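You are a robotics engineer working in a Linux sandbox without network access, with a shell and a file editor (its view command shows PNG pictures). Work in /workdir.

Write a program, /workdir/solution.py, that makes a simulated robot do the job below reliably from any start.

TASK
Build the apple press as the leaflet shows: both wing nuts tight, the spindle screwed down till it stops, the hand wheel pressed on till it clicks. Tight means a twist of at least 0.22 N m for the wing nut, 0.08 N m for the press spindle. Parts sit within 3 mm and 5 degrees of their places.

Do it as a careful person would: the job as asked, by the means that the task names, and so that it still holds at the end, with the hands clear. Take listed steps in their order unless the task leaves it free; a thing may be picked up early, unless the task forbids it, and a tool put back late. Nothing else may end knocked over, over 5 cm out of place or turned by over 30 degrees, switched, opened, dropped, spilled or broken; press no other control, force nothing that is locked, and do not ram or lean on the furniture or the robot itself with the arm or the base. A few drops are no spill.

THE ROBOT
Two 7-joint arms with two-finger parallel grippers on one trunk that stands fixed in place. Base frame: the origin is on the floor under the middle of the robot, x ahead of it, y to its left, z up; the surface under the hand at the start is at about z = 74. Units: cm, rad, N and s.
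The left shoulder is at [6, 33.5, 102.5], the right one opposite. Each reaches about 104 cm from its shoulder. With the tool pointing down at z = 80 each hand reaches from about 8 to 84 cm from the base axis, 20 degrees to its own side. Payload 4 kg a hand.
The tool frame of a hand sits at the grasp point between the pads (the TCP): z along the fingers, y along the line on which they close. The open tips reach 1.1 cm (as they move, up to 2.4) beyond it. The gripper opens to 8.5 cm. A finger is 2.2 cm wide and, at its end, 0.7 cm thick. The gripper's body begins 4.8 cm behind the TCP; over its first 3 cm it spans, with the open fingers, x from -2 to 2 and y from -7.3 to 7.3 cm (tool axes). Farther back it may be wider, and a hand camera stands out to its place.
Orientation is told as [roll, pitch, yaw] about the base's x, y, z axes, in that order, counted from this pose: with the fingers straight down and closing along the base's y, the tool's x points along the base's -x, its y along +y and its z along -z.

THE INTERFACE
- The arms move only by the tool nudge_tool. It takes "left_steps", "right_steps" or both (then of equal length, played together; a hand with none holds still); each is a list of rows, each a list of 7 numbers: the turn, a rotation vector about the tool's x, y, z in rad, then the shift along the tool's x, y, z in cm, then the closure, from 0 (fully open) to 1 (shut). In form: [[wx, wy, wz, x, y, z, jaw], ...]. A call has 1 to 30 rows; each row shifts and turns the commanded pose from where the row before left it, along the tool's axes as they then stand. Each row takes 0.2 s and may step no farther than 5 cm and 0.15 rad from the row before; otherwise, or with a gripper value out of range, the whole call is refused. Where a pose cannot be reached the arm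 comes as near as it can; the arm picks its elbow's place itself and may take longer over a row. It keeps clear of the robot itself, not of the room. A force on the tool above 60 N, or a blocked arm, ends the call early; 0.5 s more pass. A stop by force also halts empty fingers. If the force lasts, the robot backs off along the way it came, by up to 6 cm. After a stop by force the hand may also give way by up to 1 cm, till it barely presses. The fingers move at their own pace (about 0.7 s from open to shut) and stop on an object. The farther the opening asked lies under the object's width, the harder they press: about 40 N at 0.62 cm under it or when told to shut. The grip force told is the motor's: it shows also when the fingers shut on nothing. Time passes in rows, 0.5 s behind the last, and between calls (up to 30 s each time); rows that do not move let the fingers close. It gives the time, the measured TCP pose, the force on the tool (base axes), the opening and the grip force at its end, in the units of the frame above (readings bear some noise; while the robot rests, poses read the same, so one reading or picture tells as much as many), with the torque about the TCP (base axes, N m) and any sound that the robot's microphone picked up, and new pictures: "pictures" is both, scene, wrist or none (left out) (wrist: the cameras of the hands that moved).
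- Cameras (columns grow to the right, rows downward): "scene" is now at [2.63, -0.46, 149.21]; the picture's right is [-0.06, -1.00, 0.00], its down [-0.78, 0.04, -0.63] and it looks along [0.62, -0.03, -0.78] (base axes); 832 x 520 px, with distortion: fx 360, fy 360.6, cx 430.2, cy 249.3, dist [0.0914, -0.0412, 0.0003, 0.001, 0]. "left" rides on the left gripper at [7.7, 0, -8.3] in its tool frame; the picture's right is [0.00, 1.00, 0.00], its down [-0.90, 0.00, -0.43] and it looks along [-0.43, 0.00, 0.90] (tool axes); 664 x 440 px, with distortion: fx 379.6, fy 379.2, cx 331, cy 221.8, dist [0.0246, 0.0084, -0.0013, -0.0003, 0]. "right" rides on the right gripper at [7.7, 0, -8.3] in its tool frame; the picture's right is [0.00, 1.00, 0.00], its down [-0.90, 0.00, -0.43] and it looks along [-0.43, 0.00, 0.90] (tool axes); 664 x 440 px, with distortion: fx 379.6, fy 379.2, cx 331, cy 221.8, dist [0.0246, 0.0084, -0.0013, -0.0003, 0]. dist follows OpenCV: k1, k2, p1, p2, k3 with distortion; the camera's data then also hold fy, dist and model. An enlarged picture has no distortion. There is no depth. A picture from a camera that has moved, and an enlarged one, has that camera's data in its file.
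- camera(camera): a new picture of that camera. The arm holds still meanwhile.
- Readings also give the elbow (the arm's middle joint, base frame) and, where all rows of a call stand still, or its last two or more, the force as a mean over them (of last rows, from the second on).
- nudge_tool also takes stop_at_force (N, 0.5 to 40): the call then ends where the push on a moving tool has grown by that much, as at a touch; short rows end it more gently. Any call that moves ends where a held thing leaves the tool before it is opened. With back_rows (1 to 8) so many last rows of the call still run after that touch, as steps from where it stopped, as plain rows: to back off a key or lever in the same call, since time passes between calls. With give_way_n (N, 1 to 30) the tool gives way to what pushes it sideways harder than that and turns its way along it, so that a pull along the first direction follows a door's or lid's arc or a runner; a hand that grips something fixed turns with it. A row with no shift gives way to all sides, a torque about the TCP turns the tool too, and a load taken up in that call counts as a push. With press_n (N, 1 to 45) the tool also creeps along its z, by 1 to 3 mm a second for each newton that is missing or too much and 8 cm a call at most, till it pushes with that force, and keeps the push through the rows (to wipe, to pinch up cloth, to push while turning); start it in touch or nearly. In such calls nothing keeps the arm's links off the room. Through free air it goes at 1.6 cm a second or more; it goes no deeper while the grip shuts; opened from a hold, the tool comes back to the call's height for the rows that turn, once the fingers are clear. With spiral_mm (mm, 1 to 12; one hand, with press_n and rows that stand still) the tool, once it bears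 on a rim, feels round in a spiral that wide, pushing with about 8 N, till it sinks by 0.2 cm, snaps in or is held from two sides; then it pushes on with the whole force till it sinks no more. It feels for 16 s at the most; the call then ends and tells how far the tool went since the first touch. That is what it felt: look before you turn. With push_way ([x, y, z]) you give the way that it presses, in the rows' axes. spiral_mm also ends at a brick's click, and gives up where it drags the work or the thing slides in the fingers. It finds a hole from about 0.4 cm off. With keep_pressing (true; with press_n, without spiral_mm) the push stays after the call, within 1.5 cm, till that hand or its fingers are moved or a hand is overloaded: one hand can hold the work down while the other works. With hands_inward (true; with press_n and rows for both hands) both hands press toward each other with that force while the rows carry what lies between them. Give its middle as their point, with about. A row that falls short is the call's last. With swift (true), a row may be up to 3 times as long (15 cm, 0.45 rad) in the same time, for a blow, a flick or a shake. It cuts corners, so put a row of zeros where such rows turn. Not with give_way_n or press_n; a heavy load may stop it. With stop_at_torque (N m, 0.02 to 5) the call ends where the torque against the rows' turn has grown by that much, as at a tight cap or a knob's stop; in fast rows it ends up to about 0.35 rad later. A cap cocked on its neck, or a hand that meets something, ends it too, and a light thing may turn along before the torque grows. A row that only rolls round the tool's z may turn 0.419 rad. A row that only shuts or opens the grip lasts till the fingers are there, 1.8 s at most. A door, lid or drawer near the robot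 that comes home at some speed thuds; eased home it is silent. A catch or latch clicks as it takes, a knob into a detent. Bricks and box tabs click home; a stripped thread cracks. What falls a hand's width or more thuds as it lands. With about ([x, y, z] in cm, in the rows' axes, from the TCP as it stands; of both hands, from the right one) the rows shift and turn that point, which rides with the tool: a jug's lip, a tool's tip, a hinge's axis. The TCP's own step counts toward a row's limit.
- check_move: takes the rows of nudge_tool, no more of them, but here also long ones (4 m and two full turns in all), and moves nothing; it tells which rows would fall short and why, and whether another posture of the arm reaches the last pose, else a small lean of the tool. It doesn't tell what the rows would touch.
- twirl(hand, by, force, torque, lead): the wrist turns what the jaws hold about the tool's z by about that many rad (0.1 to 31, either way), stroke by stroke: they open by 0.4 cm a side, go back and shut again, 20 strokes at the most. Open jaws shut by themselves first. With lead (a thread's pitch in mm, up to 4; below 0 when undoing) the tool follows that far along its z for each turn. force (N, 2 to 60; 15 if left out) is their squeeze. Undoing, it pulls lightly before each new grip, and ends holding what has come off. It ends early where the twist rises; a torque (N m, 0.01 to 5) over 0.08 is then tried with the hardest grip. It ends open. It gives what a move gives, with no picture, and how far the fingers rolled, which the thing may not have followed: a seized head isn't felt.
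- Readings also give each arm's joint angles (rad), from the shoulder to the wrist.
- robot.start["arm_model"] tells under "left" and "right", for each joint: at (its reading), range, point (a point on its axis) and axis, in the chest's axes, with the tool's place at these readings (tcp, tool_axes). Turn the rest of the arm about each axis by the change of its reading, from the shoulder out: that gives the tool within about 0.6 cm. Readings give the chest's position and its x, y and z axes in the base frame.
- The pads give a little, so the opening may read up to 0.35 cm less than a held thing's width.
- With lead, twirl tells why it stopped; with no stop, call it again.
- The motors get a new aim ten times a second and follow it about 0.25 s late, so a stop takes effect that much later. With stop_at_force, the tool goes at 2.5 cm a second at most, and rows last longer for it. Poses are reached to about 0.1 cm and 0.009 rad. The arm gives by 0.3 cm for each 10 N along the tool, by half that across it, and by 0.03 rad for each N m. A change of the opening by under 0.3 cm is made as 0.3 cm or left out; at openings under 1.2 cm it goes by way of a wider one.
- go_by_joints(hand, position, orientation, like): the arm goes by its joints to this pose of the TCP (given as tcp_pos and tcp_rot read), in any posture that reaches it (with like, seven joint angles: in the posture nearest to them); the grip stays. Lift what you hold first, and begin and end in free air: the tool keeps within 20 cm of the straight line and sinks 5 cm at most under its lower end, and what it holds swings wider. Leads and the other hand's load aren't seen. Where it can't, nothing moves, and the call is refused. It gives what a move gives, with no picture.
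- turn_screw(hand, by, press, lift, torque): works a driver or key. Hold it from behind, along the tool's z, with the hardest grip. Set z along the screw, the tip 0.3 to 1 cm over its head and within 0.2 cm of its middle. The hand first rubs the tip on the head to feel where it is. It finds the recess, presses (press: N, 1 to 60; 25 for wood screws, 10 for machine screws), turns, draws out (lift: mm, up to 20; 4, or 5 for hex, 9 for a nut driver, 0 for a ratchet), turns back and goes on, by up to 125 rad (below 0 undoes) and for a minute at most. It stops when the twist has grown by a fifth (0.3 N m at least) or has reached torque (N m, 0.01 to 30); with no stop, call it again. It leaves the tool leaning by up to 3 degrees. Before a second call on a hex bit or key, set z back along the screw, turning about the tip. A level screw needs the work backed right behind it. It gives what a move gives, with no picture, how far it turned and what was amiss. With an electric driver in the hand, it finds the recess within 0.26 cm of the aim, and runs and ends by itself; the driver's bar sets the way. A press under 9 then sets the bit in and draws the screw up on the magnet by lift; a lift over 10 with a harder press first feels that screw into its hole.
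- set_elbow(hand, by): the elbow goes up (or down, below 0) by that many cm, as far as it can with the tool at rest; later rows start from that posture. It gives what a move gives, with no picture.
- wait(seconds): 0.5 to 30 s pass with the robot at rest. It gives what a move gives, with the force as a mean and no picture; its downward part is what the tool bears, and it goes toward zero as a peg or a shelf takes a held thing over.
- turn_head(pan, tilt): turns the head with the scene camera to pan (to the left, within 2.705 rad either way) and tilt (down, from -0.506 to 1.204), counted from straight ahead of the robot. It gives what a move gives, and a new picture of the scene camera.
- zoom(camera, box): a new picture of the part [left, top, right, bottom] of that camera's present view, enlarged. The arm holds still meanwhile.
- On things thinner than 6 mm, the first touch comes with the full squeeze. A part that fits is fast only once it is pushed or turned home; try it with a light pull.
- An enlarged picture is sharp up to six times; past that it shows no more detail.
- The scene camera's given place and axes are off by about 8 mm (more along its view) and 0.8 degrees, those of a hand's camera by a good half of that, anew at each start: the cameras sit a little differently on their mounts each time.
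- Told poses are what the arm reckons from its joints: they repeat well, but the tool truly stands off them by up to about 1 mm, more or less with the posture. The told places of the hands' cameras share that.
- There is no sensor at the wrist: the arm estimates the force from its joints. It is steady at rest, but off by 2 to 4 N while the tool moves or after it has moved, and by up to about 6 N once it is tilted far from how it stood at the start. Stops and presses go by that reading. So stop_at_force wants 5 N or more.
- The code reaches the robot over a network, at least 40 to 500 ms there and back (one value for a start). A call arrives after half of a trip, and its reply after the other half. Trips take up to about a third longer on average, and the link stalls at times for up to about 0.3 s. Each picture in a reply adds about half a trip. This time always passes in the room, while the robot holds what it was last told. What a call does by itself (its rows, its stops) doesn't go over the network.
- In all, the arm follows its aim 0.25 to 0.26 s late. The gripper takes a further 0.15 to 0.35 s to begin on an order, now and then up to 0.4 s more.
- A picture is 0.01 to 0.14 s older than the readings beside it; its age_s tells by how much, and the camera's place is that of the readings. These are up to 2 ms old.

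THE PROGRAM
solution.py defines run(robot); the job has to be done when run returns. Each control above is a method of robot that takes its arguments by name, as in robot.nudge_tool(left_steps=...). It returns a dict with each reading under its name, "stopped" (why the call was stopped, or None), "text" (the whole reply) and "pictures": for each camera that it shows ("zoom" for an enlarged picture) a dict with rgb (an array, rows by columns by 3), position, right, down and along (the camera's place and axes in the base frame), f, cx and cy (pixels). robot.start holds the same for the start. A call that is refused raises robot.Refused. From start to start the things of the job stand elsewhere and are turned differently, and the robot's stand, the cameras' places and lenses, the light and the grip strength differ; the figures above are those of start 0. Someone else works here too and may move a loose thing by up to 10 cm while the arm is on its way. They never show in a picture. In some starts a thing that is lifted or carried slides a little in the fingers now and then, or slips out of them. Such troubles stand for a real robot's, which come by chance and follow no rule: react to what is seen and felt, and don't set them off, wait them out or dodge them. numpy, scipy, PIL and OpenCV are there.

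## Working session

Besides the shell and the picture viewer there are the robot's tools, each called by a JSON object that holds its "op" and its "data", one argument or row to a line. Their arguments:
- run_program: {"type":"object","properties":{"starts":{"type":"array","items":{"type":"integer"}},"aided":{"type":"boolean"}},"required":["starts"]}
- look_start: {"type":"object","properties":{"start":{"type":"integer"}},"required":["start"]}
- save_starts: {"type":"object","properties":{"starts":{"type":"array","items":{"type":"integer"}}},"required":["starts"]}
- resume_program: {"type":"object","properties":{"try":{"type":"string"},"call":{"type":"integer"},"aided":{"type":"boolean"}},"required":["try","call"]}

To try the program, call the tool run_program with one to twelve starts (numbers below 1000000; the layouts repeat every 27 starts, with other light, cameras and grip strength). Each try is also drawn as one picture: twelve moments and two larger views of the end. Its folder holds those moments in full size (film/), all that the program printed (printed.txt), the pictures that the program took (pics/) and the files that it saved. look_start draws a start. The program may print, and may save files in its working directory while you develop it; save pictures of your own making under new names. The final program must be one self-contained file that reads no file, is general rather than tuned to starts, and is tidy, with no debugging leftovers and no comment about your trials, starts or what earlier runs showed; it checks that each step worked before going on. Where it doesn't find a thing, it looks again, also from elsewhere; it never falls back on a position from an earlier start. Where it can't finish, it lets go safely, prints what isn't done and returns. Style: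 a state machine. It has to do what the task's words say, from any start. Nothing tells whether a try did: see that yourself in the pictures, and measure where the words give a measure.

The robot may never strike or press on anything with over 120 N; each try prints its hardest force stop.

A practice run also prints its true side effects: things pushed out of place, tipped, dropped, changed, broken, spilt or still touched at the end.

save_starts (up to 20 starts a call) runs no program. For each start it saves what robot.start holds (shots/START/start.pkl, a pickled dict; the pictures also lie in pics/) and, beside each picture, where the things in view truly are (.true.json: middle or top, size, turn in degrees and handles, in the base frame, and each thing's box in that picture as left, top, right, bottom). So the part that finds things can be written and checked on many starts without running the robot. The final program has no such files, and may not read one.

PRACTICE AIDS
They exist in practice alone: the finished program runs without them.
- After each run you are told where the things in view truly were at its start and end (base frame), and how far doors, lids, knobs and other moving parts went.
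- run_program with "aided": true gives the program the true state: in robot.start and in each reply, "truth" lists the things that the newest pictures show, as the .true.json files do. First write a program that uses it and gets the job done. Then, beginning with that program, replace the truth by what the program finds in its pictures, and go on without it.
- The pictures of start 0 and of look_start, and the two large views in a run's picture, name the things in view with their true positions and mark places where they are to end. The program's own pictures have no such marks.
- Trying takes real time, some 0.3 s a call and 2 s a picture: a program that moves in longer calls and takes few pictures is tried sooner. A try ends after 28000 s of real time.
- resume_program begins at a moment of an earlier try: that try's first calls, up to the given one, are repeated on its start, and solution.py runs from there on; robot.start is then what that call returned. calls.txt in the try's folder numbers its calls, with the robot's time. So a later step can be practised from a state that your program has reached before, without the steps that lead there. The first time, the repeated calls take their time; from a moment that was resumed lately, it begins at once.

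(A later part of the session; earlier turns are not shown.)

```bash
cd /workdir && cat src/30_vision.py
```

```text
# --------------------------------------------------------------------------------- vision

SKY = np.array([0.0, 0.0, 900.0])


def sample(image, pixels):
    """The image's values at pixels, an array of rows and columns of (u, v)."""
    return cv2.remap(image, np.ascontiguousarray(pixels, np.float32), None, cv2.INTER_LINEAR,
                     borderMode=cv2.BORDER_REPLICATE)


def soften(image, sigma):
    return cv2.GaussianBlur(image, (0, 0), sigma)


def grain(image, known=None):
    """How edges run in an image: cos and sin of twice the normal's angle, near 0 off edges."""
    du, dv = (cv2.Sobel(image, cv2.CV_32F, *order, scale=1 / 8) for order in ((1, 0), (0, 1)))
    uu, vv, uv = (du * du).sum(2), (dv * dv).sum(2), (du * dv).sum(2)
    power = uu + vv
    noise = 5 * np.median(power if known is None else power[known]) + 1.0
    return (np.dstack([uu - vv, 2 * uv]) / (power + noise)[..., None]).astype(np.float32)


def doubled(normals):
    u, v = normals[..., 0], normals[..., 1]
    return np.stack([u * u - v * v, 2 * u * v], -1)


def tints(image, ground):
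    """Maps, from 0 to 1, of how much each pixel looks like each material, beside the table's colour."""
    red, green, blue = np.moveaxis(np.log((image + 6) / (ground + 6)), -1, 0)

    def ramp(value, low, high):
        return np.clip((value - low) / (high - low), 0, 1).astype(np.float32)

    return {'light': ramp(green, -2.0, 2.0),
            'red': ramp(red - green, 0.15, 0.45) * ramp(blue - green, 0.05, 0.3),
            'pale': ramp(blue - red, 0.15, 0.5),
            'wood': ramp(green - red, 0.08, 0.22) * ramp(green, 0.2, 0.5) * ramp(blue - green, 0.45, 0.25),
            'brass': ramp(green - blue + 1.3 * (green - red), 0.15, 0.42)}


class View:
    """A picture, with the pose of its camera and the solids of the hand that are in its way."""

    def __init__(self, picture, correction, blinds=(), ground=None):
        axes = np.array([picture[key] for key in ('right', 'down', 'along')], float).T
        self.pose = frame(Rotation.from_matrix(axes).as_matrix(), picture['position']) @ correction
        self.eye = self.pose[:3, 3]
        self.focal = np.array([picture['f'], picture.get('fy', picture['f'])], float)
        self.centre = np.array([picture['cx'], picture['cy']], float)
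        self.lens = picture.get('dist', (0, 0, 0, 0, 0))
        self.image = soften(picture['rgb'].astype(np.float32), 0.8)
        self.size = np.array(self.image.shape[1::-1])
        self.blinds = list(blinds)
        self.ground = np.median(self.image[::4, ::4], (0, 1)) if ground is None else ground
        self.grain = grain(self.image)

    def project(self, points):
        local = (points - self.eye) @ self.pose[:3, :3]
        depth = np.maximum(local[..., 2], 1e-3)
        u, v = np.clip(local[..., 0] / depth, -3, 3), np.clip(local[..., 1] / depth, -3, 3)
        k1, k2, p1, p2, _ = self.lens
        r2 = np.minimum(u * u + v * v, 1.8)
        bulge = 1 + r2 * (k1 + k2 * r2)
        return self.centre + self.focal * np.stack([u * bulge + 2 * p1 * u * v + p2 * (r2 + 2 * u * u),
                                                    v * bulge + 2 * p2 * u * v + p1 * (r2 + 2 * v * v)], -1)

    def scale(self, point):
        """Pixels to a cm at a point."""
        return self.focal[0] / max(np.linalg.norm(point - self.eye), 1.0)

    def shows(self, points, solids=()):
        pixels = self.project(points)
        mask = ((pixels > 4) & (pixels < self.size - 5)).all(1)
        mask[mask] = ~hidden([*self.blinds, *solids], points[mask], self.eye)
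        return mask

    def cover(self, solids, values=itertools.repeat(1.0)):
        """A map of the pixels that the solids cover, each painted with its value, the higher ones last."""
        mask = np.zeros(self.image.shape[:2], np.float32)
        for solid, value in sorted(zip(solids, values), key=lambda pair: pair[0].pose[2, 3]):
            corners = np.rint(self.project(solid.surface(1.0))).astype(np.int32)
            cv2.fillConvexPoly(mask, cv2.convexHull(corners), float(value))
        return mask

    def outline(self, shape, pose, others):
        """The points of a shape's edges that are in sight, and the edges' normals in the picture."""
        edges = moved(shape.outline(apply(inverse(pose), self.eye)), pose)
        length_seen = np.linalg.norm(np.cross(edges[:, 3:], unit(edges[:, :3] - self.eye)), axis=1)
        edges = edges[np.diff(np.floor(np.cumsum(length_seen ** 1.5)), prepend=0) > 0]
        edges = edges[self.shows(edges[:, :3], [*shape.placed(pose), *others])]
        along = unit(self.project(edges[:, :3] + 0.01 * edges[:, 3:]) - self.project(edges[:, :3]))
        return edges[:, :3], np.c_[-along[:, 1], along[:, 0]]

    def nearest_edges(self, pixels, normals, span):
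        """How far along their normals the pixels lie from edges, and how clear these are."""
        steps = np.arange(-ceil(span) - 1, ceil(span) + 1.1, 0.5)
        across = pixels[:, None] + steps[:, None] * normals[:, None]
        along = np.c_[normals[:, 1], -normals[:, 0]][:, None]
        profile = sum(sample(self.image, across + k * along) for k in (-2, -1, 0, 1, 2)) / 5
        slope = np.linalg.norm(profile[:, 2:] - profile[:, :-2], axis=2)
        before, here, after, steps = slope[:, :-2], slope[:, 1:-1], slope[:, 2:], steps[2:-2]
        lined_up = (sample(self.grain, across[:, 2:-2]) * doubled(normals)[:, None]).sum(2)
        clear = ((here >= after) & (here > before)) * np.clip(2 * lined_up - 0.4, 0, 1)
        best = np.arange(len(pixels)), (clear * here ** 0.3 * np.exp(-(steps / span) ** 2)).argmax(1)
        bend = np.minimum(before[best] - 2 * here[best] + after[best], -1e-6)
        return steps[best[1]] + np.clip(0.25 * (before[best] - after[best]) / bend, -0.5, 0.5), clear[best]


def motions(points, pose, freedoms):
    """How the points move with each freedom, a twist about the pose's origin."""
    return freedoms[:, None, :3] + np.cross(freedoms[:, None, 3:], points - pose[:3, 3])


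def scan(sightings, pose, freedoms, counts, blur, others=(), reach=1.0, tinted=False):
    """Yields amounts of the freedoms, best match first, from a grid with counts steps to either side."""
    cells = np.array(list(itertools.product(*[np.arange(-count, count + 1) for count in counts])))
    grid = reach * cells / np.maximum(counts, 1)
    scores = -0.01 * (grid ** 2).sum(1)

    def spread(view, points):
        return view.project(points + np.tensordot(grid, motions(points, pose, freedoms), 1))

    for view, shape in sightings:
        points, normals = view.outline(shape, pose, others)
        if len(points) < 5:
            continue
        every = ceil(len(points) / 250)
        sigma = max(0.6, blur * view.scale(points.mean(0)))
        field = soften(view.grain, sigma) * sqrt(1 + sigma * sigma / 2)
        scores += (sample(field, spread(view, points[::every])) * doubled(normals[::every])).sum(2).mean(1)
        for tint, weight, marks in shape.marks if tinted else ():
            marks = apply(pose, marks)
            marks = marks[view.shows(marks, [*shape.placed(pose), *others])]
            if len(marks):
                scores += weight * sample(tints(view.image, view.ground)[tint], spread(view, marks)).mean(1)
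    while scores.max() > -np.inf:
        best = scores.argmax()
        yield grid[best]
        scores[np.abs(cells - cells[best]).max(1) <= 1] = -np.inf


Match = namedtuple('Match', 'pose support count oddness')


def fit(sightings, pose, freedoms, spans, others=(), start=0.0):
    """Draws a pose onto the edges found within spans of it; a freedom's length is its spread."""
    amounts, agree = np.zeros(len(freedoms)) + start, np.zeros(0)
    for span in spans:
        guess = displace(pose, amounts @ freedoms)
        slopes, misses, weights = [], [], []
        for view, shape in sightings:
            points, normals = view.outline(shape, guess, others)
            if len(points) < 5:
                continue
            pixels, scale = view.project(points), view.scale(points.mean(0))
            offsets, clear = view.nearest_edges(pixels, normals, max(1.5, span * scale))
            spread = max(0.5, 0.35 * span * scale)
            nudged = view.project(points + 0.01 * motions(points, guess, freedoms))
            slopes.append(((nudged - pixels) * normals).sum(2).T / (0.01 * spread))
            misses.append(offsets / spread)
            weights.append(clear)
        if not slopes:
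            return Match(pose, 0.0, 0, 0.0)
        slopes, misses, weights = np.vstack(slopes), np.concatenate(misses), np.concatenate(weights)
        step = np.zeros(len(freedoms))
        for _ in range(6):
            trust = 0.3 * weights / (1 + (misses - slopes @ step) ** 2)
            step = np.linalg.solve(slopes.T * trust @ slopes + np.eye(len(step)),
                                   slopes.T * trust @ misses - amounts)
        amounts += step
        agree = weights * (np.abs(misses - slopes @ step) < 2)
    return Match(displace(pose, amounts @ freedoms), float(agree.mean()), len(agree), float(amounts @ amounts))


def locate(sightings, pose, freedoms, others=()):
    """The best match within some three spreads of a pose."""
    travel = 3 * np.linalg.norm(motions(apply(pose, sightings[0][1].skin), pose, freedoms), axis=2).max(1)
    step = 0.1
    while np.prod(2 * np.floor(travel / step) + 1) > 6000:
        step *= 1.15
    starts = scan(sightings, pose, freedoms, np.floor(travel / step), 0.5 * step, others, reach=3.0)
    matches = [fit(sightings, pose, freedoms, (1.2 * step, 0.12, 0.08, 0.05, 0.04), others, start)
               for start in itertools.islice(starts, 5)]
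    return max(matches, key=lambda match: match.support - 0.005 * match.oddness)


class Chart:
    """Pictures laid out as maps of a stretch of the table, level by level, to search in."""

    def __init__(self, views, low, high, cell):
        self.views, self.low, self.cell = views, np.array(low, float), cell
        xs, ys = (np.arange(low[k], high[k] + cell, cell) for k in (0, 1))
        self.grid = np.stack(np.meshgrid(xs, ys), -1)
        self.levels = {}

    def level(self, z):
        if z not in self.levels:
            points = np.dstack([self.grid, np.full(self.grid.shape[:2], z)])
            maps, total = {}, np.full(self.grid.shape[:2], 0.05, np.float32)
            for view in self.views:
                coarse = points[::4, ::4]
                shown = view.shows(coarse.reshape(-1, 3)).reshape(coarse.shape[:2]).astype(np.uint8)
                shown = cv2.resize(cv2.erode(shown, None), total.shape[::-1]) > 0
                if shown.sum() < 100:
                    continue
                sigma = max(0.3, 0.35 * self.cell * view.scale(points[shown].mean(0)))
                image = sample(soften(view.image, sigma), view.project(points))
                weight = (shown * unit(view.eye - points)[..., 2] ** 4).astype(np.float32)
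                cosine, sine = cv2.split(soften(grain(image, shown), 0.7))
                for name, values in {'cos': cosine, 'sin': sine, **tints(image, view.ground)}.items():
                    maps[name] = maps.get(name, 0) + weight * values
                total += weight
            self.levels[z] = {name: values / total for name, values in maps.items()}
        return self.levels[z]

    @staticmethod
    def terms(shape, pose):
        """The maps, cells and weights whose sum tells how well the shape fits at a place."""
        edges = moved(shape.outline(apply(inverse(pose), SKY)), pose)
        edges = edges[(np.abs(edges[:, 5]) < 0.9) & ~hidden(shape.placed(pose), edges[:, :3], SKY)]
        edges = edges[::ceil(len(edges) / 160)]
        weights = -doubled(unit(edges[:, 3:5])) / len(edges)
        terms = [('cos', edges[:, :3], weights[:, 0]), ('sin', edges[:, :3], weights[:, 1])]
        return terms + [(tint, apply(pose, spots), np.full(len(spots), weight / len(spots)))
                        for tint, weight, spots in shape.marks]

    def search(self, shape, rest, count):
        """The best few poses of a shape that rests in this way."""
        rows, columns = self.grid.shape[:2]
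        best, best_yaw = np.full((rows, columns), -9.0, np.float32), np.zeros((rows, columns))
        for yaw in rest.yaws:
            score = np.zeros((rows, columns), np.float32)
            for name, points, weights in self.terms(shape, turn(Z * yaw) @ rest.pose):
                cells = np.rint(points[:, :2] / self.cell).astype(int)
                for (u, v), z, weight in zip(cells.tolist(), points[:, 2].tolist(), weights.tolist()):
                    values = self.level(round(z * 2) / 2).get(name)
                    if values is not None and abs(u) < columns and abs(v) < rows:
                        score[max(-v, 0):rows - max(v, 0), max(-u, 0):columns - max(u, 0)] += \
                            weight * values[max(v, 0):rows + min(v, 0), max(u, 0):columns + min(u, 0)]
            best_yaw[score > best] = yaw
            best = np.maximum(best, score)
        found = []
        for _ in range(count):
            v, u = np.unravel_index(best.argmax(), best.shape)
            found.append((float(best[v, u]), flat(*self.grid[v, u], 0, best_yaw[v, u]) @ rest.pose))
            cv2.circle(best, (int(u), int(v)), round(1.5 / self.cell), -9.0, -1)
        return found


class Clues:
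    """The colour and the edges in a chart's pictures that the known things do not account for."""
    LOOKS = unit(np.random.default_rng(1).normal(size=(300, 3)))
    ROOM = (150, 300, 60)

    def __init__(self, chart, shape, things):
        self.chart, self.shape, self.random = chart, shape, np.random.default_rng(0)
        self.spots, self.middle = self.random.choice(shape.skin, 48), shape.middle
        self.outlines = np.array([self.outline(40 * look) for look in self.LOOKS])
        solids = [solid for thing in things for solid in thing.solids()]
        alike = [thing.shape.tint == shape.tint or not thing.kind.grips for thing in things for _ in thing.solids()]
        self.maps, self.taken = [], self.voxels(solids)
        for view in chart.views:
            tint, strange = tints(view.image, view.ground)[shape.tint], view.grain.copy()
            for thing in things:
                for pixel in view.project(view.outline(thing.shape, thing.pose, solids)[0]):
                    cv2.circle(strange, np.rint(pixel).astype(int).tolist(), 3, (0, 0), -1)
            colour = tint * (1 - cv2.dilate(view.cover(solids, alike), None, iterations=4))
            colour -= (1 - tint) * (1 - 0.7 * view.cover(solids))
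            self.maps.append(np.dstack([colour, strange]) * (1 - view.cover(view.blinds))[..., None])

    def cells(self, points):
        return np.clip(np.rint(2 * (points - (*self.chart.low, TABLE))).astype(int), 0, np.array(self.ROOM) - 1)

    def voxels(self, solids):
        """Which cells of half a cm lie well inside the solids."""
        taken = np.zeros(self.ROOM, bool)
        for solid in solids:
            reach = np.abs(solid.pose[:3, :3]) @ solid.half
            low, high = (self.cells(solid.pose[:3, 3] + side * reach) for side in (-1, 1))
            cells = np.mgrid[tuple(map(slice, low, high + 1))].reshape(3, -1)
            taken[tuple(cells)] |= solid.distances(cells.T / 2 + (*self.chart.low, TABLE)) < -0.2
        return taken

    def outline(self, eye):
        edges = self.shape.outline(eye)
        weights = np.linalg.norm(np.cross(edges[:, 3:], unit(eye)), axis=1) ** 2
        weights *= 1.001 - hidden(self.shape.solids, edges[:, :3], eye)
        return edges[np.searchsorted(np.cumsum(weights), (np.arange(48) + 0.5) * weights.sum() / 48)]

    def fields(self, blur):
        fields = []
        for view, values in zip(self.chart.views, self.maps):
            sigma = max(0.6, blur * view.focal[0] / (view.eye[2] - TABLE))
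            values = soften(values, sigma) * np.float32([1, *[sqrt(1 + sigma * sigma / 2)] * 2])
            fields.append((view, np.pad(values[1:-1, 1:-1], ((1, 1), (1, 1), (0, 0)))))
        return fields

    def scores(self, poses, fields):
        """How much of the colour and of the edges each pose would account for, less what of it is buried."""
        rotations, positions = poses[:, :3, :3].transpose(0, 2, 1), poses[:, None, :3, 3]
        spots, total, sight = self.spots @ rotations + positions, 0.0, 1.0
        for view, field in fields:
            edges = self.outlines[(((view.eye - positions) @ poses[:, :3, :3])[:, 0] @ self.LOOKS.T).argmax(1)]
            points = edges[..., :3] @ rotations + positions
            pixels = view.project(points)
            along = unit(view.project(points + 0.1 * edges[..., 3:] @ rotations) - pixels)
            total += sample(field, view.project(spots))[..., 0].mean(1)
            total -= 2 * (sample(field, pixels)[..., 1:] * doubled(along)).sum(2).mean(1)
            sight += ((pixels > 0) & (pixels < view.size)).all(2).mean(1)
        buried = self.taken[tuple(np.moveaxis(self.cells(spots), -1, 0))].mean(1)
        return total / sight - 2 * np.maximum(buried - 0.1, 0)

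    def above_table(self, rotations, middles):
        poses = np.tile(np.eye(4), (len(middles), 1, 1))
        poses[:, :3, :3], poses[:, :3, 3] = rotations, middles - rotations @ self.middle
        poses[:, 2, 3] = np.maximum(poses[:, 2, 3], TABLE - (rotations[:, 2] @ self.shape.skin.T).min(1))
        return poses

    def seeds(self, near, count):
        """Poses turned at random, round a point and at the places which show the shape's colour."""
        grid = self.chart.grid[::2, ::2]
        places = np.vstack([np.dstack([grid, np.full(grid.shape[:2], TABLE + z)]) for z in np.arange(0.7, 14, 1.3)])
        heat = sum(np.maximum(sample(field, view.project(places))[..., 0], -0.3) for view, field in self.fields(0.15))
        hot = places.reshape(-1, 3)[np.argsort(-heat.ravel())[:1500]]
        points = np.r_[self.random.choice(hot, count), near + self.random.normal(size=(count, 3)) * 3.5]
        rotations = Rotation.random(2 * count, random_state=self.random).as_matrix()
        offsets = self.middle - self.random.choice(self.shape.skin, 2 * count)
        return self.above_table(rotations, points + (rotations @ offsets[..., None])[..., 0])

    def search(self, near):
        """The best few poses, bred from the seeds in smaller and smaller steps."""
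        size, poses = np.ptp(self.shape.skin, axis=0).max(), self.seeds(near, 10000)
        scores = self.scores(poses, self.fields(0.3))
        for count, step in ((300, 1.0), (150, 0.6), (70, 0.35), (30, 0.2), (12, 0.12)):
            poses, fields = poses[np.argsort(-scores)], self.fields(0.3 * step)
            cells = np.c_[(poses[:, :3, :3] @ self.middle + poses[:, :3, 3]) / 2, 2 * poses[:, :3, 2]].round()
            poses = poses[np.sort(np.unique(cells, axis=0, return_index=True)[1])[:count]]
            for _ in range(5):
                brood = np.repeat(poses, 20, 0)
                steps = step * self.random.normal(size=(len(brood), 6)) * (self.random.random((len(brood), 6)) < 0.6)
                steps[::20] = 0
                brood = self.above_table(Rotation.from_rotvec(steps[:, 3:] * 3 / size).as_matrix() @ brood[:, :3, :3],
                                         brood[:, :3, :3] @ self.middle + brood[:, :3, 3] + steps[:, :3])
                rivals = self.scores(brood, fields).reshape(-1, 20)
                poses, scores = brood[20 * np.arange(len(poses)) + rivals.argmax(1)], rivals.max(1)
        return poses
```

```bash
cd /workdir && cat src/40_arm.py src/50_hand.py src/60_parts.py
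```

```text
# ------------------------------------------------------------------------- hands and arms

FULL_GAP = 8.5
PAD = 1.1
CAMERA = frame(np.array([[0, 1, 0], [-0.9027, 0, -0.4302], [-0.4302, 0, 0.9027]]).T, (7.7, 0, -8.3))
PICTURE = np.array([664, 440])


def tip(gap):
    """How far the finger tips reach beyond the TCP at an opening."""
    return sqrt(5.75 ** 2 - (3.7 - (FULL_GAP - gap) / 2) ** 2) - 3.3


@lru_cache(maxsize=None)
def hand_solids(gap):
    """The fingers, their links and the body of a gripper, in the tool's frame."""
    side, end = gap / 2, tip(gap)
    inner, outer = (side + 0.75, end - 4.55), (side + 2.6, end - 5.2)
    elbow = (5.6 + 0.085 * gap, -6.8 - 0.26 * gap)
    fingers = [box((-PAD, PAD), (side, side + 0.74), (end - 3.75, end)),
               box((-0.75, 0.75), (side + 0.7, side + 1.44), (end - 4.3, end - 0.7))]
    links = [bar((1.27, -8.2), inner, 3.9, 1.2), bar(inner, outer, 2.0, 1.2), bar(outer, elbow, 2.7, 1.3)]
    body = [box((-1.9, 1.9), (-2.4, 2.4), (-7.0, -5.0)), box((-1.9, 1.9), (-4.3, 4.3), (-10.2, -7.0)),
            box((-5.4, -3.0), (-1.5, 1.5), (-12.5, -8.4))]
    return both_sides(fingers), both_sides(links) + body


@lru_cache(maxsize=None)
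def hand_balls(gap):
    """Balls that cover a hand and its wrist, each grown by the room it should be given."""
    fingers, links = hand_solids(gap)
    wrist = np.array([*[(0, 0, -z, 4.5) for z in (12.5, 14.0)], *[(0, 0, -z, 5.2) for z in (16.5, 19, 22, 25, 28)],
                      (0, 0, -31, 7.5), (8.2, 0, -10, 2.7), (5.5, 0, -11, 2.7), *[(6, y, -17, 3.2) for y in (-3, 0, 3)]])
    return [(np.vstack([solid.surface(0.56) for solid in fingers]), 0.0),
            (np.vstack([solid.surface(1.0) for solid in links]), 0.2), (wrist[:, :3], wrist[:, 3])]


def finger_strips(inner, outer, root, end):
    """The pale strips on the sides of the fingers, which the hand's own camera sees."""
    edges, pale, dark, x = [], [], [], 1.0
    for side in (-1, 1):
        def lengthwise(y):
            return stroke((x, side * y, root + 0.1), (x, side * y, end - 0.6), 0.1)

        edges += [lengthwise(inner), lengthwise(outer)]
        edges += [stroke((x, side * (inner + 0.08), z), (x, side * (outer - 0.08), z), 0.04) for z in (root, end)]
        pale += [lengthwise(inner + 0.1), lengthwise(outer - 0.1)]
        dark += [lengthwise(inner - 0.08)]
    return Shape([], edges, marks=[('light', 3.0, np.vstack(pale)), ('light', -3.0, np.vstack(dark))])


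STRIPS = {FULL_GAP: finger_strips(4.47, 4.99, -2.52, 0.93),
          FULL_GAP / 2: finger_strips(2.335, 2.855, -1.38, 2.07),
          0.0: finger_strips(0.06, 0.575, -1.20, 2.25)}


def calibrate_camera(sightings, tool):
    """The correction of a hand camera's pose that puts the fingers where its pictures show them."""
    camera = sightings[0][0].pose
    in_camera = inverse(camera) @ tool
    sightings = [(view, Shape([], [moved(shape.edges, in_camera)],
                              marks=[(tint, weight, apply(in_camera, points)) for tint, weight, points in shape.marks]))
                 for view, shape in sightings]
    axes = camera[:3, :3].T
    shifts, turns = np.c_[axes, 0 * axes], np.c_[0 * axes, axes]
    pose = camera
    for freedoms, counts, blur in ((shifts * [[1.5], [1.5], [2.4]], (15, 10, 10), 0.06),
                                   (np.r_[shifts * [[0.12], [0.24], [0.3]], turns[2:] * 0.03], (4, 4, 4, 4), 0.02)):
        pose = displace(pose, next(scan(sightings, pose, freedoms, counts, blur, tinted=True)) @ freedoms)
    match = fit(sightings, pose, np.r_[shifts * 0.4, turns * 0.01], (0.1, 0.07, 0.05, 0.04, 0.03, 0.03))
    return inverse(match.pose) @ camera, match.support


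def zyz(matrices, flip):
    """Angles about z, y and z that make up rotations; flip picks the other of the two answers."""
    first = np.arctan2(flip * matrices[:, 1, 2], flip * matrices[:, 0, 2])
    last = np.arctan2(flip * matrices[:, 2, 1], -flip * matrices[:, 2, 0])
    return first, flip * np.arccos(np.clip(matrices[:, 2, 2], -1, 1)), last


class Limb:
    """The geometry of an arm: a ball joint at the shoulder, an elbow and a ball joint at the wrist."""
    UPPER, FORE, HAND = 42.08, 31.43, 30.95
    LONGEST = 72.4
    SWIVELS = np.array([0.0, -0.4, 0.4, 0.8])

    def __init__(self, side, start):
        joints = np.array(start['arm_model'][side]['point'])
        self.sign = 1 if side == 'left' else -1
        self.shoulder = apply(frame(np.array(start['chest axes']).T, start['chest position']),
                              (*joints[0, :2], joints[1, 2]))

    def wrist(self, pose):
        return pose[..., :3, 3] - self.HAND * pose[..., :3, 2]

    def postures(self, poses):
        """The easiest joint angles for each pose, and their strain, which is endless out of reach."""
        count = len(self.SWIVELS)
        poses = np.repeat(np.reshape(poses, (-1, 4, 4)), count, 0)
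        swivel = np.tile(self.SWIVELS, len(poses) // count)[:, None]
        wrist = self.wrist(poses)
        length = np.linalg.norm(wrist - self.shoulder, axis=1)
        span, out = np.clip(length, 15, 73.4)[:, None], unit(wrist - self.shoulder)
        up = unit(Z - out * out[:, 2:])
        bulge = up * np.cos(swivel) - self.sign * np.cross(out, up) * np.sin(swivel)
        near = (self.UPPER ** 2 + span ** 2 - self.FORE ** 2) / (2 * span)
        upper = unit(out * near + bulge * np.sqrt(self.UPPER ** 2 - near ** 2))
        fore, hinge = unit(out * span - upper * self.UPPER), np.cross(bulge, out)
        shoulder, elbow = (np.stack([np.cross(hinge, bone), hinge, bone], -1) for bone in (upper, fore))
        q1, q2, q3 = zyz(shoulder, np.where(shoulder[:, 2, 0] < 0, 1, -1))
        q4 = np.arccos(np.clip((upper * fore).sum(1), -1, 1))
        hand = elbow.transpose(0, 2, 1) @ poses[:, :3, :3] * [-1, -1, 1]
        q5, q6, q7 = zyz(hand, np.where(hand[:, 0, 2] > -0.25, 1, -1))
        joints = np.c_[-q1 * self.sign, q2, q3 * self.sign, q4, q5 * self.sign, q6, q7 * self.sign]

        def over(value, easy, hard):
            return np.where(value > hard, np.inf, (np.maximum(value - easy, 0) / (hard - easy)) ** 2)

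        strain = (1.5 * over(length, 66, self.LONGEST) + over(-length, -40, -28) + over(-wrist[:, 0], -32, -24)
                  + over(np.abs(q5), 1.3, 2.4) + over(np.abs(q6), 1.7, 1.97) + 2 * over(np.abs(q7), 1.6, 2.8)
                  + over(-np.abs(q6), -0.6, -0.2) + 0.3 * (swivel[:, 0] - 0.1) ** 2).reshape(-1, count)
        best = np.arange(len(strain)), strain.argmin(1)
        return joints.reshape(-1, count, 7)[best], strain[best]

    def strain(self, poses):
        return self.postures(poses)[1]

    def room(self, pose, gap, obstacles, enough=2.0):
        """The room round the hand and round the forearm, wherever the elbow is likely to be."""
        for points, radii in hand_balls(round(min(max(gap, 0), FULL_GAP), 1)):
            enough = obstacles.room(apply(pose, points), radii, enough)
        wrist = self.wrist(pose)
        return obstacles.room(wrist + np.outer((6, 12, 18), unit(self.shoulder + 15 * Z - wrist)), (7, 8, 9), enough)

    def polar(self, pose):
        """A pose as the wrist's bearing, range and height, and the hand's lean and roll from there."""
        offset = self.wrist(pose) - self.shoulder
        bearing = atan2(offset[1], offset[0])
        hand = turn(-Z * bearing) @ pose
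        lean = unit(np.cross(-Z, hand[:3, 2])) * acos(np.clip(-hand[2, 2], -1, 1))
        return np.array([bearing, hypot(*offset[:2]), offset[2], *lean[:2], yaw_of(turn(-lean) @ hand)])

    def from_polar(self, values):
        bearing, extent, height, *lean, roll = values
        hand = turn(Z * bearing) @ turn((*lean, 0)) @ turn(Z * (roll + pi)) @ DOWN
        return shift(self.shoulder + extent * heading(bearing) + height * Z + self.HAND * hand[:3, 2]) @ hand

    def raised(self, pose, height):
        """The pose lifted, and drawn in as far as the arm's length asks."""
        values = self.polar(pose)
        values[2] += height
        values[1] = min(values[1], sqrt(max((self.LONGEST - 1) ** 2 - values[2] ** 2, 900)))
        return self.from_polar(values)

    def arc(self, a, b):
        """Poses after a, up to b, on a way that keeps the joints within their ranges."""
        start, end = self.polar(a), self.polar(b)
        poses = [self.from_polar(values) for values in np.linspace(start, end, 9)]
        count = ceil(8 * max(max(distance(*pair) / 4.0, angle(*pair) / 0.13) for pair in zip(poses, poses[1:])))
        return [self.from_polar(values) for values in np.linspace(start, end, max(count, 1) + 1)[1:]]


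class Hand(Limb):
    """One arm of the robot: its readings, its moves and its camera."""

    def __init__(self, robot, side):
        super().__init__(side, robot.start)
        self.robot, self.side = robot, side
        self.correction, self.mount, self.ground = np.eye(4), CAMERA, None
        self.opening, self.clicked = FULL_GAP, False
        self.load, self.in_hand, self.held_gap = None, np.eye(4), 0.0
        self.read(robot.start)
        self.aim, self.settled = self.pose, 1

    def read(self, reply):
        def value(name):
            return np.array(reply[f'{self.side}_{name}'], float)

        self.pose = frame(Rotation.from_euler('xyz', value('tcp_rot')).as_matrix(), value('tcp_pos')) @ DOWN
        self.gap, self.squeeze = float(value('finger_gap')), float(value('grip_force'))
        self.force, self.torque, self.joints = value('contact_force'), value('torque'), value('joint angles')
        self.clicked = self.clicked or any(sound in reply['text'] for sound in ('snap', 'click'))
        if self.load:
            self.load.pose = self.pose @ self.in_hand

    def rows(self, poses):
        """The steps through the poses. The robot rounds them, so each makes up for the one before."""
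        rows, reached = [], self.aim
        for pose in poses:
            step = inverse(reached) @ pose
            turned, shifted = turn_between(np.eye(4), step).round(4), step[:3, 3].round(2)
            rows.append([*turned.tolist(), *shifted.tolist(), 1 - self.opening / FULL_GAP])
            reached = reached @ shift(shifted) @ turn(turned)
        return rows

    def follow(self, poses, **options):
        """Moves through the poses, one to a row. Tells whether it got to the end."""
        for end in range((len(poses) - 1) % 30 + 1, len(poses) + 1, 30):
            part = poses[max(end - 30, 0):end]
            reply = self.robot.nudge_tool(**{f'{self.side}_steps': self.rows(part)}, **options)
            self.read(reply)
            lost = bool(reply['stopped']) or distance(self.pose, part[-1]) > 1.2 or angle(self.pose, part[-1]) > 0.08
            self.settled = 1 if lost or 'press_n' in options else min(self.settled + 1, 4)
            self.aim = blend(part[-1], self.pose, 0 if options and self.settled > 1 else 1 / self.settled)
            if lost:
                return False
        return True

    def slide(self, pose, step=2.0, **options):
        return self.follow(line(self.aim, pose, step, min(0.12, step / 10)), **options)

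    def roll(self, by, step, **options):
        """Turns about the tool's z; forward is the way that tightens."""
        count = max(1, ceil(abs(by) / step))
        return self.follow([self.aim @ turn(Z * by * k / count) for k in range(1, count + 1)], **options)

    def wound(self):
        """How far the last joint is turned forward from its middle."""
        return self.sign * self.joints[6]

    def twist(self):
        """The torque against tightening, read at rest."""
        self.follow([self.aim] * 2)
        return self.torque[2]

    def drift(self):
        """How far the joints have strayed from the easiest posture for the hand's pose."""
        return np.abs(self.joints - self.postures(self.pose)[0][0]).max()

    def swing(self, pose):
        """Goes by the joints, to end in an easy posture."""
        joints = self.postures(pose)[0][0]
        orientation = Rotation.from_matrix((pose @ DOWN)[:3, :3]).as_euler('xyz')
        try:
            self.read(self.robot.go_by_joints(hand=self.side, position=pose[:3, 3].tolist(),
                                              orientation=orientation.tolist(), like=joints.tolist()))
        except self.robot.Refused:
            return False
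        self.aim, self.settled = self.pose, 1
        return distance(self.pose, pose) < 1.0

    def open_to(self, gap):
        self.opening = float(np.clip(gap, 0, FULL_GAP))
        self.follow([self.aim] * 2)

    def holds(self):
        """Tells whether the load is still between the fingers."""
        return bool(self.load) and self.gap > self.held_gap - 0.2

    def solids(self):
        fingers, links = hand_solids(round(min(max(self.gap - 0.3, 0), FULL_GAP), 1))
        return [solid.moved(self.pose) for solid in fingers + links]

    def photograph(self, points=None):
        """A picture of the hand's camera, enlarged so that it just holds the points, if there are any."""
        if points is not None:
            local = apply(inverse(self.pose @ self.mount), points)
            pixels = np.clip(PICTURE / 2 + 380 * local[:, :2] / np.maximum(local[:, 2:], 1), 0, PICTURE)
            half = PICTURE / 2 * max(1 / 6, ((np.ptp(pixels, axis=0) + 8) / PICTURE).max())
            if half[0] < 0.42 * PICTURE[0]:
                middle = np.clip((pixels.min(0) + pixels.max(0)) / 2, half, PICTURE - half)
                window = np.rint([*(middle - half), *(middle + half)]).astype(int).tolist()
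                return self.robot.zoom(camera=self.side, box=window)['pictures']['zoom']
        return self.robot.camera(camera=self.side)['pictures'][self.side]

    def view(self, points=None):
        return View(self.photograph(points), self.correction, self.solids(), self.ground)

    def calibrate(self):
        """Finds how the camera really sits on the hand, from the fingers at three openings."""
        self.mount, sightings = CAMERA, []
        for gap, strips in reversed(STRIPS.items()):
            self.open_to(gap)
            corners = list(itertools.product((-0.4, 2.8), (-gap / 2 - 2, gap / 2 + 2), (tip(gap) - 4, tip(gap) + 1)))
            sightings.append((View(self.photograph(apply(self.pose, corners)), np.eye(4)), strips))
        self.correction, support = calibrate_camera(sightings, self.pose)
        self.mount = inverse(self.pose) @ sightings[0][0].pose @ self.correction
        return support > 0.45

    def looking(self, eye, target, roll=0.0):
        """The pose that puts the camera at eye, looking at target, on the hand's far side but for roll."""
        along = unit(np.subtract(target, eye))
        right = unit(np.cross(along, heading(roll) + Z * 0.01))
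        return frame(np.c_[right, np.cross(along, right), along], eye) @ inverse(self.mount)

    def parking(self, ahead=62.0):
        spot = np.array([ahead, self.sign * 52, TABLE])
        return self.looking(spot + 48 * Z, spot, self.sign * 0.3)


# ------------------------------------------------------------------------------- the parts

Grip = namedtuple('Grip', 'tool width spare cost rough drop')
Rest = namedtuple('Rest', 'pose yaws')
Kind = namedtuple('Kind', 'name count shape twins grips rests score support')
LEANS = (0, 8, 15, 22, 28, 34, 40, 46, 52)
LIFT = 2.5


def pinches(contact, closing, depth, width, spare, leans=LEANS, up=Z, cost=0.0, rough=False, drop=0.0):
    """Grips that close along an axis, leaning about it, with the pads' low corner depth under the contact.

    They open by spare more than the width. Rough grips serve only to move a part to a better place.
    Grips with a drop let go that far above the seat, where the fingers would not fit lower down.
    """
    grips, side = [], np.cross(closing, up)
    for lean in map(radians, leans):
        back, across = up * cos(lean) + side * sin(lean), side * cos(lean) - up * sin(lean)
        inset = min(PAD, depth / (abs(sin(lean)) + cos(lean)))
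        overlap = (depth - inset * abs(sin(lean))) / cos(lean)
        origin = contact + back * (tip(width) - overlap) - np.sign(lean) * across * (PAD - inset)
        for way in (np.array(closing, float), -np.array(closing, float)):
            tool = frame(np.c_[np.cross(back, way), way, -back], origin)
            grips.append(Grip(tool, width, spare, cost, rough, drop))
    return grips


def either_way(leans):
    return sorted({*leans, *(-lean for lean in leans)})


def spins(count):
    return np.array([turn(Z * 2 * pi * k / count) for k in range(count)])


def fan(count, period=2 * pi):
    return np.arange(count) * period / count


def resting(yaws=(0.0,), height=0.0, tilt=(0.0, 0.0, 0.0)):
    return Rest(shift(Z * (TABLE + height)) @ turn(tilt), yaws)


def pan_grips():
    return [grip for way in map(heading, np.radians(range(30, 331, 15)))
            for grip in pinches(7.79 * way + 2.1 * Z, way, 0.68, 0.43, 0.8, either_way(LEANS))]


def stave_grips():
    leans = (0, 4, 8, 12, 15, 18, 22, 28, 34, 40, 46, 52, 58)
    lying = [-lean for lean in range(22, 71, 6)]
    return (pinches((0, 0, 8.0), X, 1.1, 0.9, 1.0, leans)
            + pinches((0, 0.35, 8.35), X, 0.65, 0.9, 0.7, leans, cost=0.4)
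            + pinches((0, 0, 8.0), Y, 1.0, 2.6, 1.0, cost=0.4)
            + pinches((0, 0, 8.55), Y, 0.45, 2.6, 0.8, cost=1.5, drop=0.8)
            + pinches((0, 0, 8.1), Y, 0.3, 2.6, 1.0, lying, X, cost=1.0)
            + pinches((0, 0, 8.6), Y, 0.3, 2.6, 0.8, lying, X, cost=3.0, drop=0.8)
            + pinches((0, -0.5, 8.0), X, 0.8, 0.9, 1.0, lying, -Y, cost=1.0)
            + [grip for z in (2.0, 4.5, 7.0) for closing, up, depth, width in ((Y, X, 0.3, 2.6), (X, -Y, 0.3, 0.9))
               for grip in pinches((0, 0, z), closing, depth, width, 1.0, either_way(LEANS), up, 1.0, True)])


def nut_grips():
    leans = range(-72, 73, 4)
    slants = [unit((side * 0.77, 0, -0.63)) for side in (-1, 1)]
    aslant = [pinches((-0.68 * way[0], 0, 1.05), way, 0.58, 3.3, 0.9, leans, Y, 1, True) for way in slants]
    lengthwise = [pinches((x, 0, 1.11), Z, 0.58, 2.22, 0.9, leans, Y, 2, True) for x in (-0.9, 0.9)]
    return sum(aslant + lengthwise, pinches((0, 0, 1.65), X, 0.58, 4.0, 1.0, leans, Y))


KNURL_MIDDLE, KNURL_WIDTH, DROOP = Z * (NECK + COLLAR) / 2, 2 * KNURL, 0.13


def spindle_grips():
    """The knurl is round, so the fingers may also come at it from the side."""
    leans, up = either_way(LEANS + (58, 64)), apply(turn(X * DROOP), Y)
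    grips = pinches((0, 0, 4.2), X, 0.85, 1.18, 1.0, leans, up, 1, True)
    for cant, depth in ((0, 1.05), (0.21, 0.68), (-0.21, 0.68), (0.42, 0.35), (-0.42, 0.35)):
        closing, canted = apply(turn(Z * cant), (X, up))
        grips += pinches(KNURL_MIDDLE, closing, depth, KNURL_WIDTH, 1.0, leans, canted, 4 * abs(cant), abs(cant) > 0.3)
    return grips


def cup_grips():
    return pinches((0, 0, 2.9), X, 1.2, 4.8, 1.4) + pinches((0, 0, 1.2), X, 1.0, 4.6, 1.4, up=-Z, rough=True)


UPRIGHT = [resting()]
END_FOR_END = turn(X * pi, (0, 0, STAVE_LENGTH / 2))

# A part begins in the first of its rests, and can be put down in any of them.
KINDS = {kind.name: kind for kind in (
    Kind('base', 1, BASE, spins(1), [], [resting(np.arange(-0.32, 0.33, 0.04))], 1.3, 0.3),
    Kind('leaflet', 1, LEAFLET, spins(1), [], [resting(np.arange(-0.51, 0.52, 0.03))], 1.1, 0.3),
    Kind('rack', 1, RACK, spins(2), [], [resting(fan(52, pi))], 0.6, 0.3),
    Kind('pan', 1, PAN, spins(1), pan_grips(), [resting(fan(60))], 1.5, 0.35),
    Kind('hoop', 1, HOOP, spins(24), pinches((5.385, 0, 1.3), X, 1.05, 1.73, 1.4, either_way(LEANS)),
         UPRIGHT, 1.0, 0.35),
    Kind('plate', 1, PLATE, spins(24), pinches((0, 0, 7.5), X, 1.1, 2.78, 1.4, LEANS + (58, 64)), UPRIGHT, 0.9, 0.35),
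    Kind('stand', 1, STAND, spins(1), [], UPRIGHT, 1.0, 0.3),
    Kind('beam', 1, BEAM, spins(2), pinches((0, 0, 1.1), X, 0.85, 3.4, 1.4), [resting(fan(62, pi))], 0.7, 0.35),
    Kind('wheel', 1, WHEEL, spins(24), pinches((0, 0, 0.8), X, 0.62, 5.7, 1.2), UPRIGHT, 0.85, 0.35),
    Kind('spindle', 1, SPINDLE, spins(24), spindle_grips(), [resting(fan(62), 0.56, X * (pi / 2 - DROOP))], 1.0, 0.3),
    Kind('cup', 1, CUP, spins(24), cup_grips(), [*UPRIGHT, resting(fan(32), 2.1, X * 1.485)], 0.5, 0.35),
    Kind('nut', 2, NUT, spins(2), nut_grips(), [resting(fan(32), BOSS, X * pi / 2)], 0.5, 0.3),
    Kind('stave', 10, STAVE, np.r_[spins(2), END_FOR_END @ spins(2)], stave_grips(),
         [resting(fan(32, pi), 0.45, -Y * pi / 2)], 0.6, 0.3))}


def twins_at(kind, pose):
    """The turns that leave a part as it looks, with the same side up."""
    return kind.twins[np.linalg.norm((pose @ kind.twins - pose)[:, 2, :3], axis=1) < 0.2]


def levelled(kind, pose):
    """A part's pose, brought into the nearest of its rests on the table."""
    twin, rest = max(itertools.product(pose @ kind.twins, kind.rests), key=lambda pair: pair[0][2, :3] @ pair[1].pose[2, :3])
    level = turn(Z * yaw_of(twin @ inverse(rest.pose))) @ rest.pose
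    return shift(apply(twin - level, kind.shape.middle) * (1, 1, 0)) @ level


class Thing:
    """A thing on the table: where it is, what it stands in, and whether it is built in."""

    def __init__(self, kind, pose, carrier=None):
        self.kind, self.shape, self.name = kind, kind.shape, kind.name
        self.pose, self.carrier, self.rise = pose, carrier, LIFT
        self.built = self.seen = self.lost = self.fallen = self.reachable = False
        self.shunned, self.decoys = [], []

    def solids(self):
        return self.shape.placed(self.pose)

    def skin(self):
        return apply(self.pose, self.shape.skin)

    def settle(self, pose, carrier, rise):
        """Notes that the part has got somewhere by itself. Where it is nearly at rest on the table, it is so."""
        level, gap = levelled(self.kind, pose), apply(pose, self.shape.skin)[:, 2].min() - TABLE
        rests = min(np.abs(apply(pose @ twin - level, self.shape.skin)).max() for twin in self.kind.twins) < 0.55
        self.pose = pose if carrier else level if rests else lifted(pose, -gap * (gap < 0.4))
        self.carrier, self.rise, self.fallen = carrier, rise, not carrier and not rests
        self.built = self.seen = self.reachable = False
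        return self.pose

    def twins(self):
        return self.kind.twins if self.fallen else twins_at(self.kind, self.pose)
```

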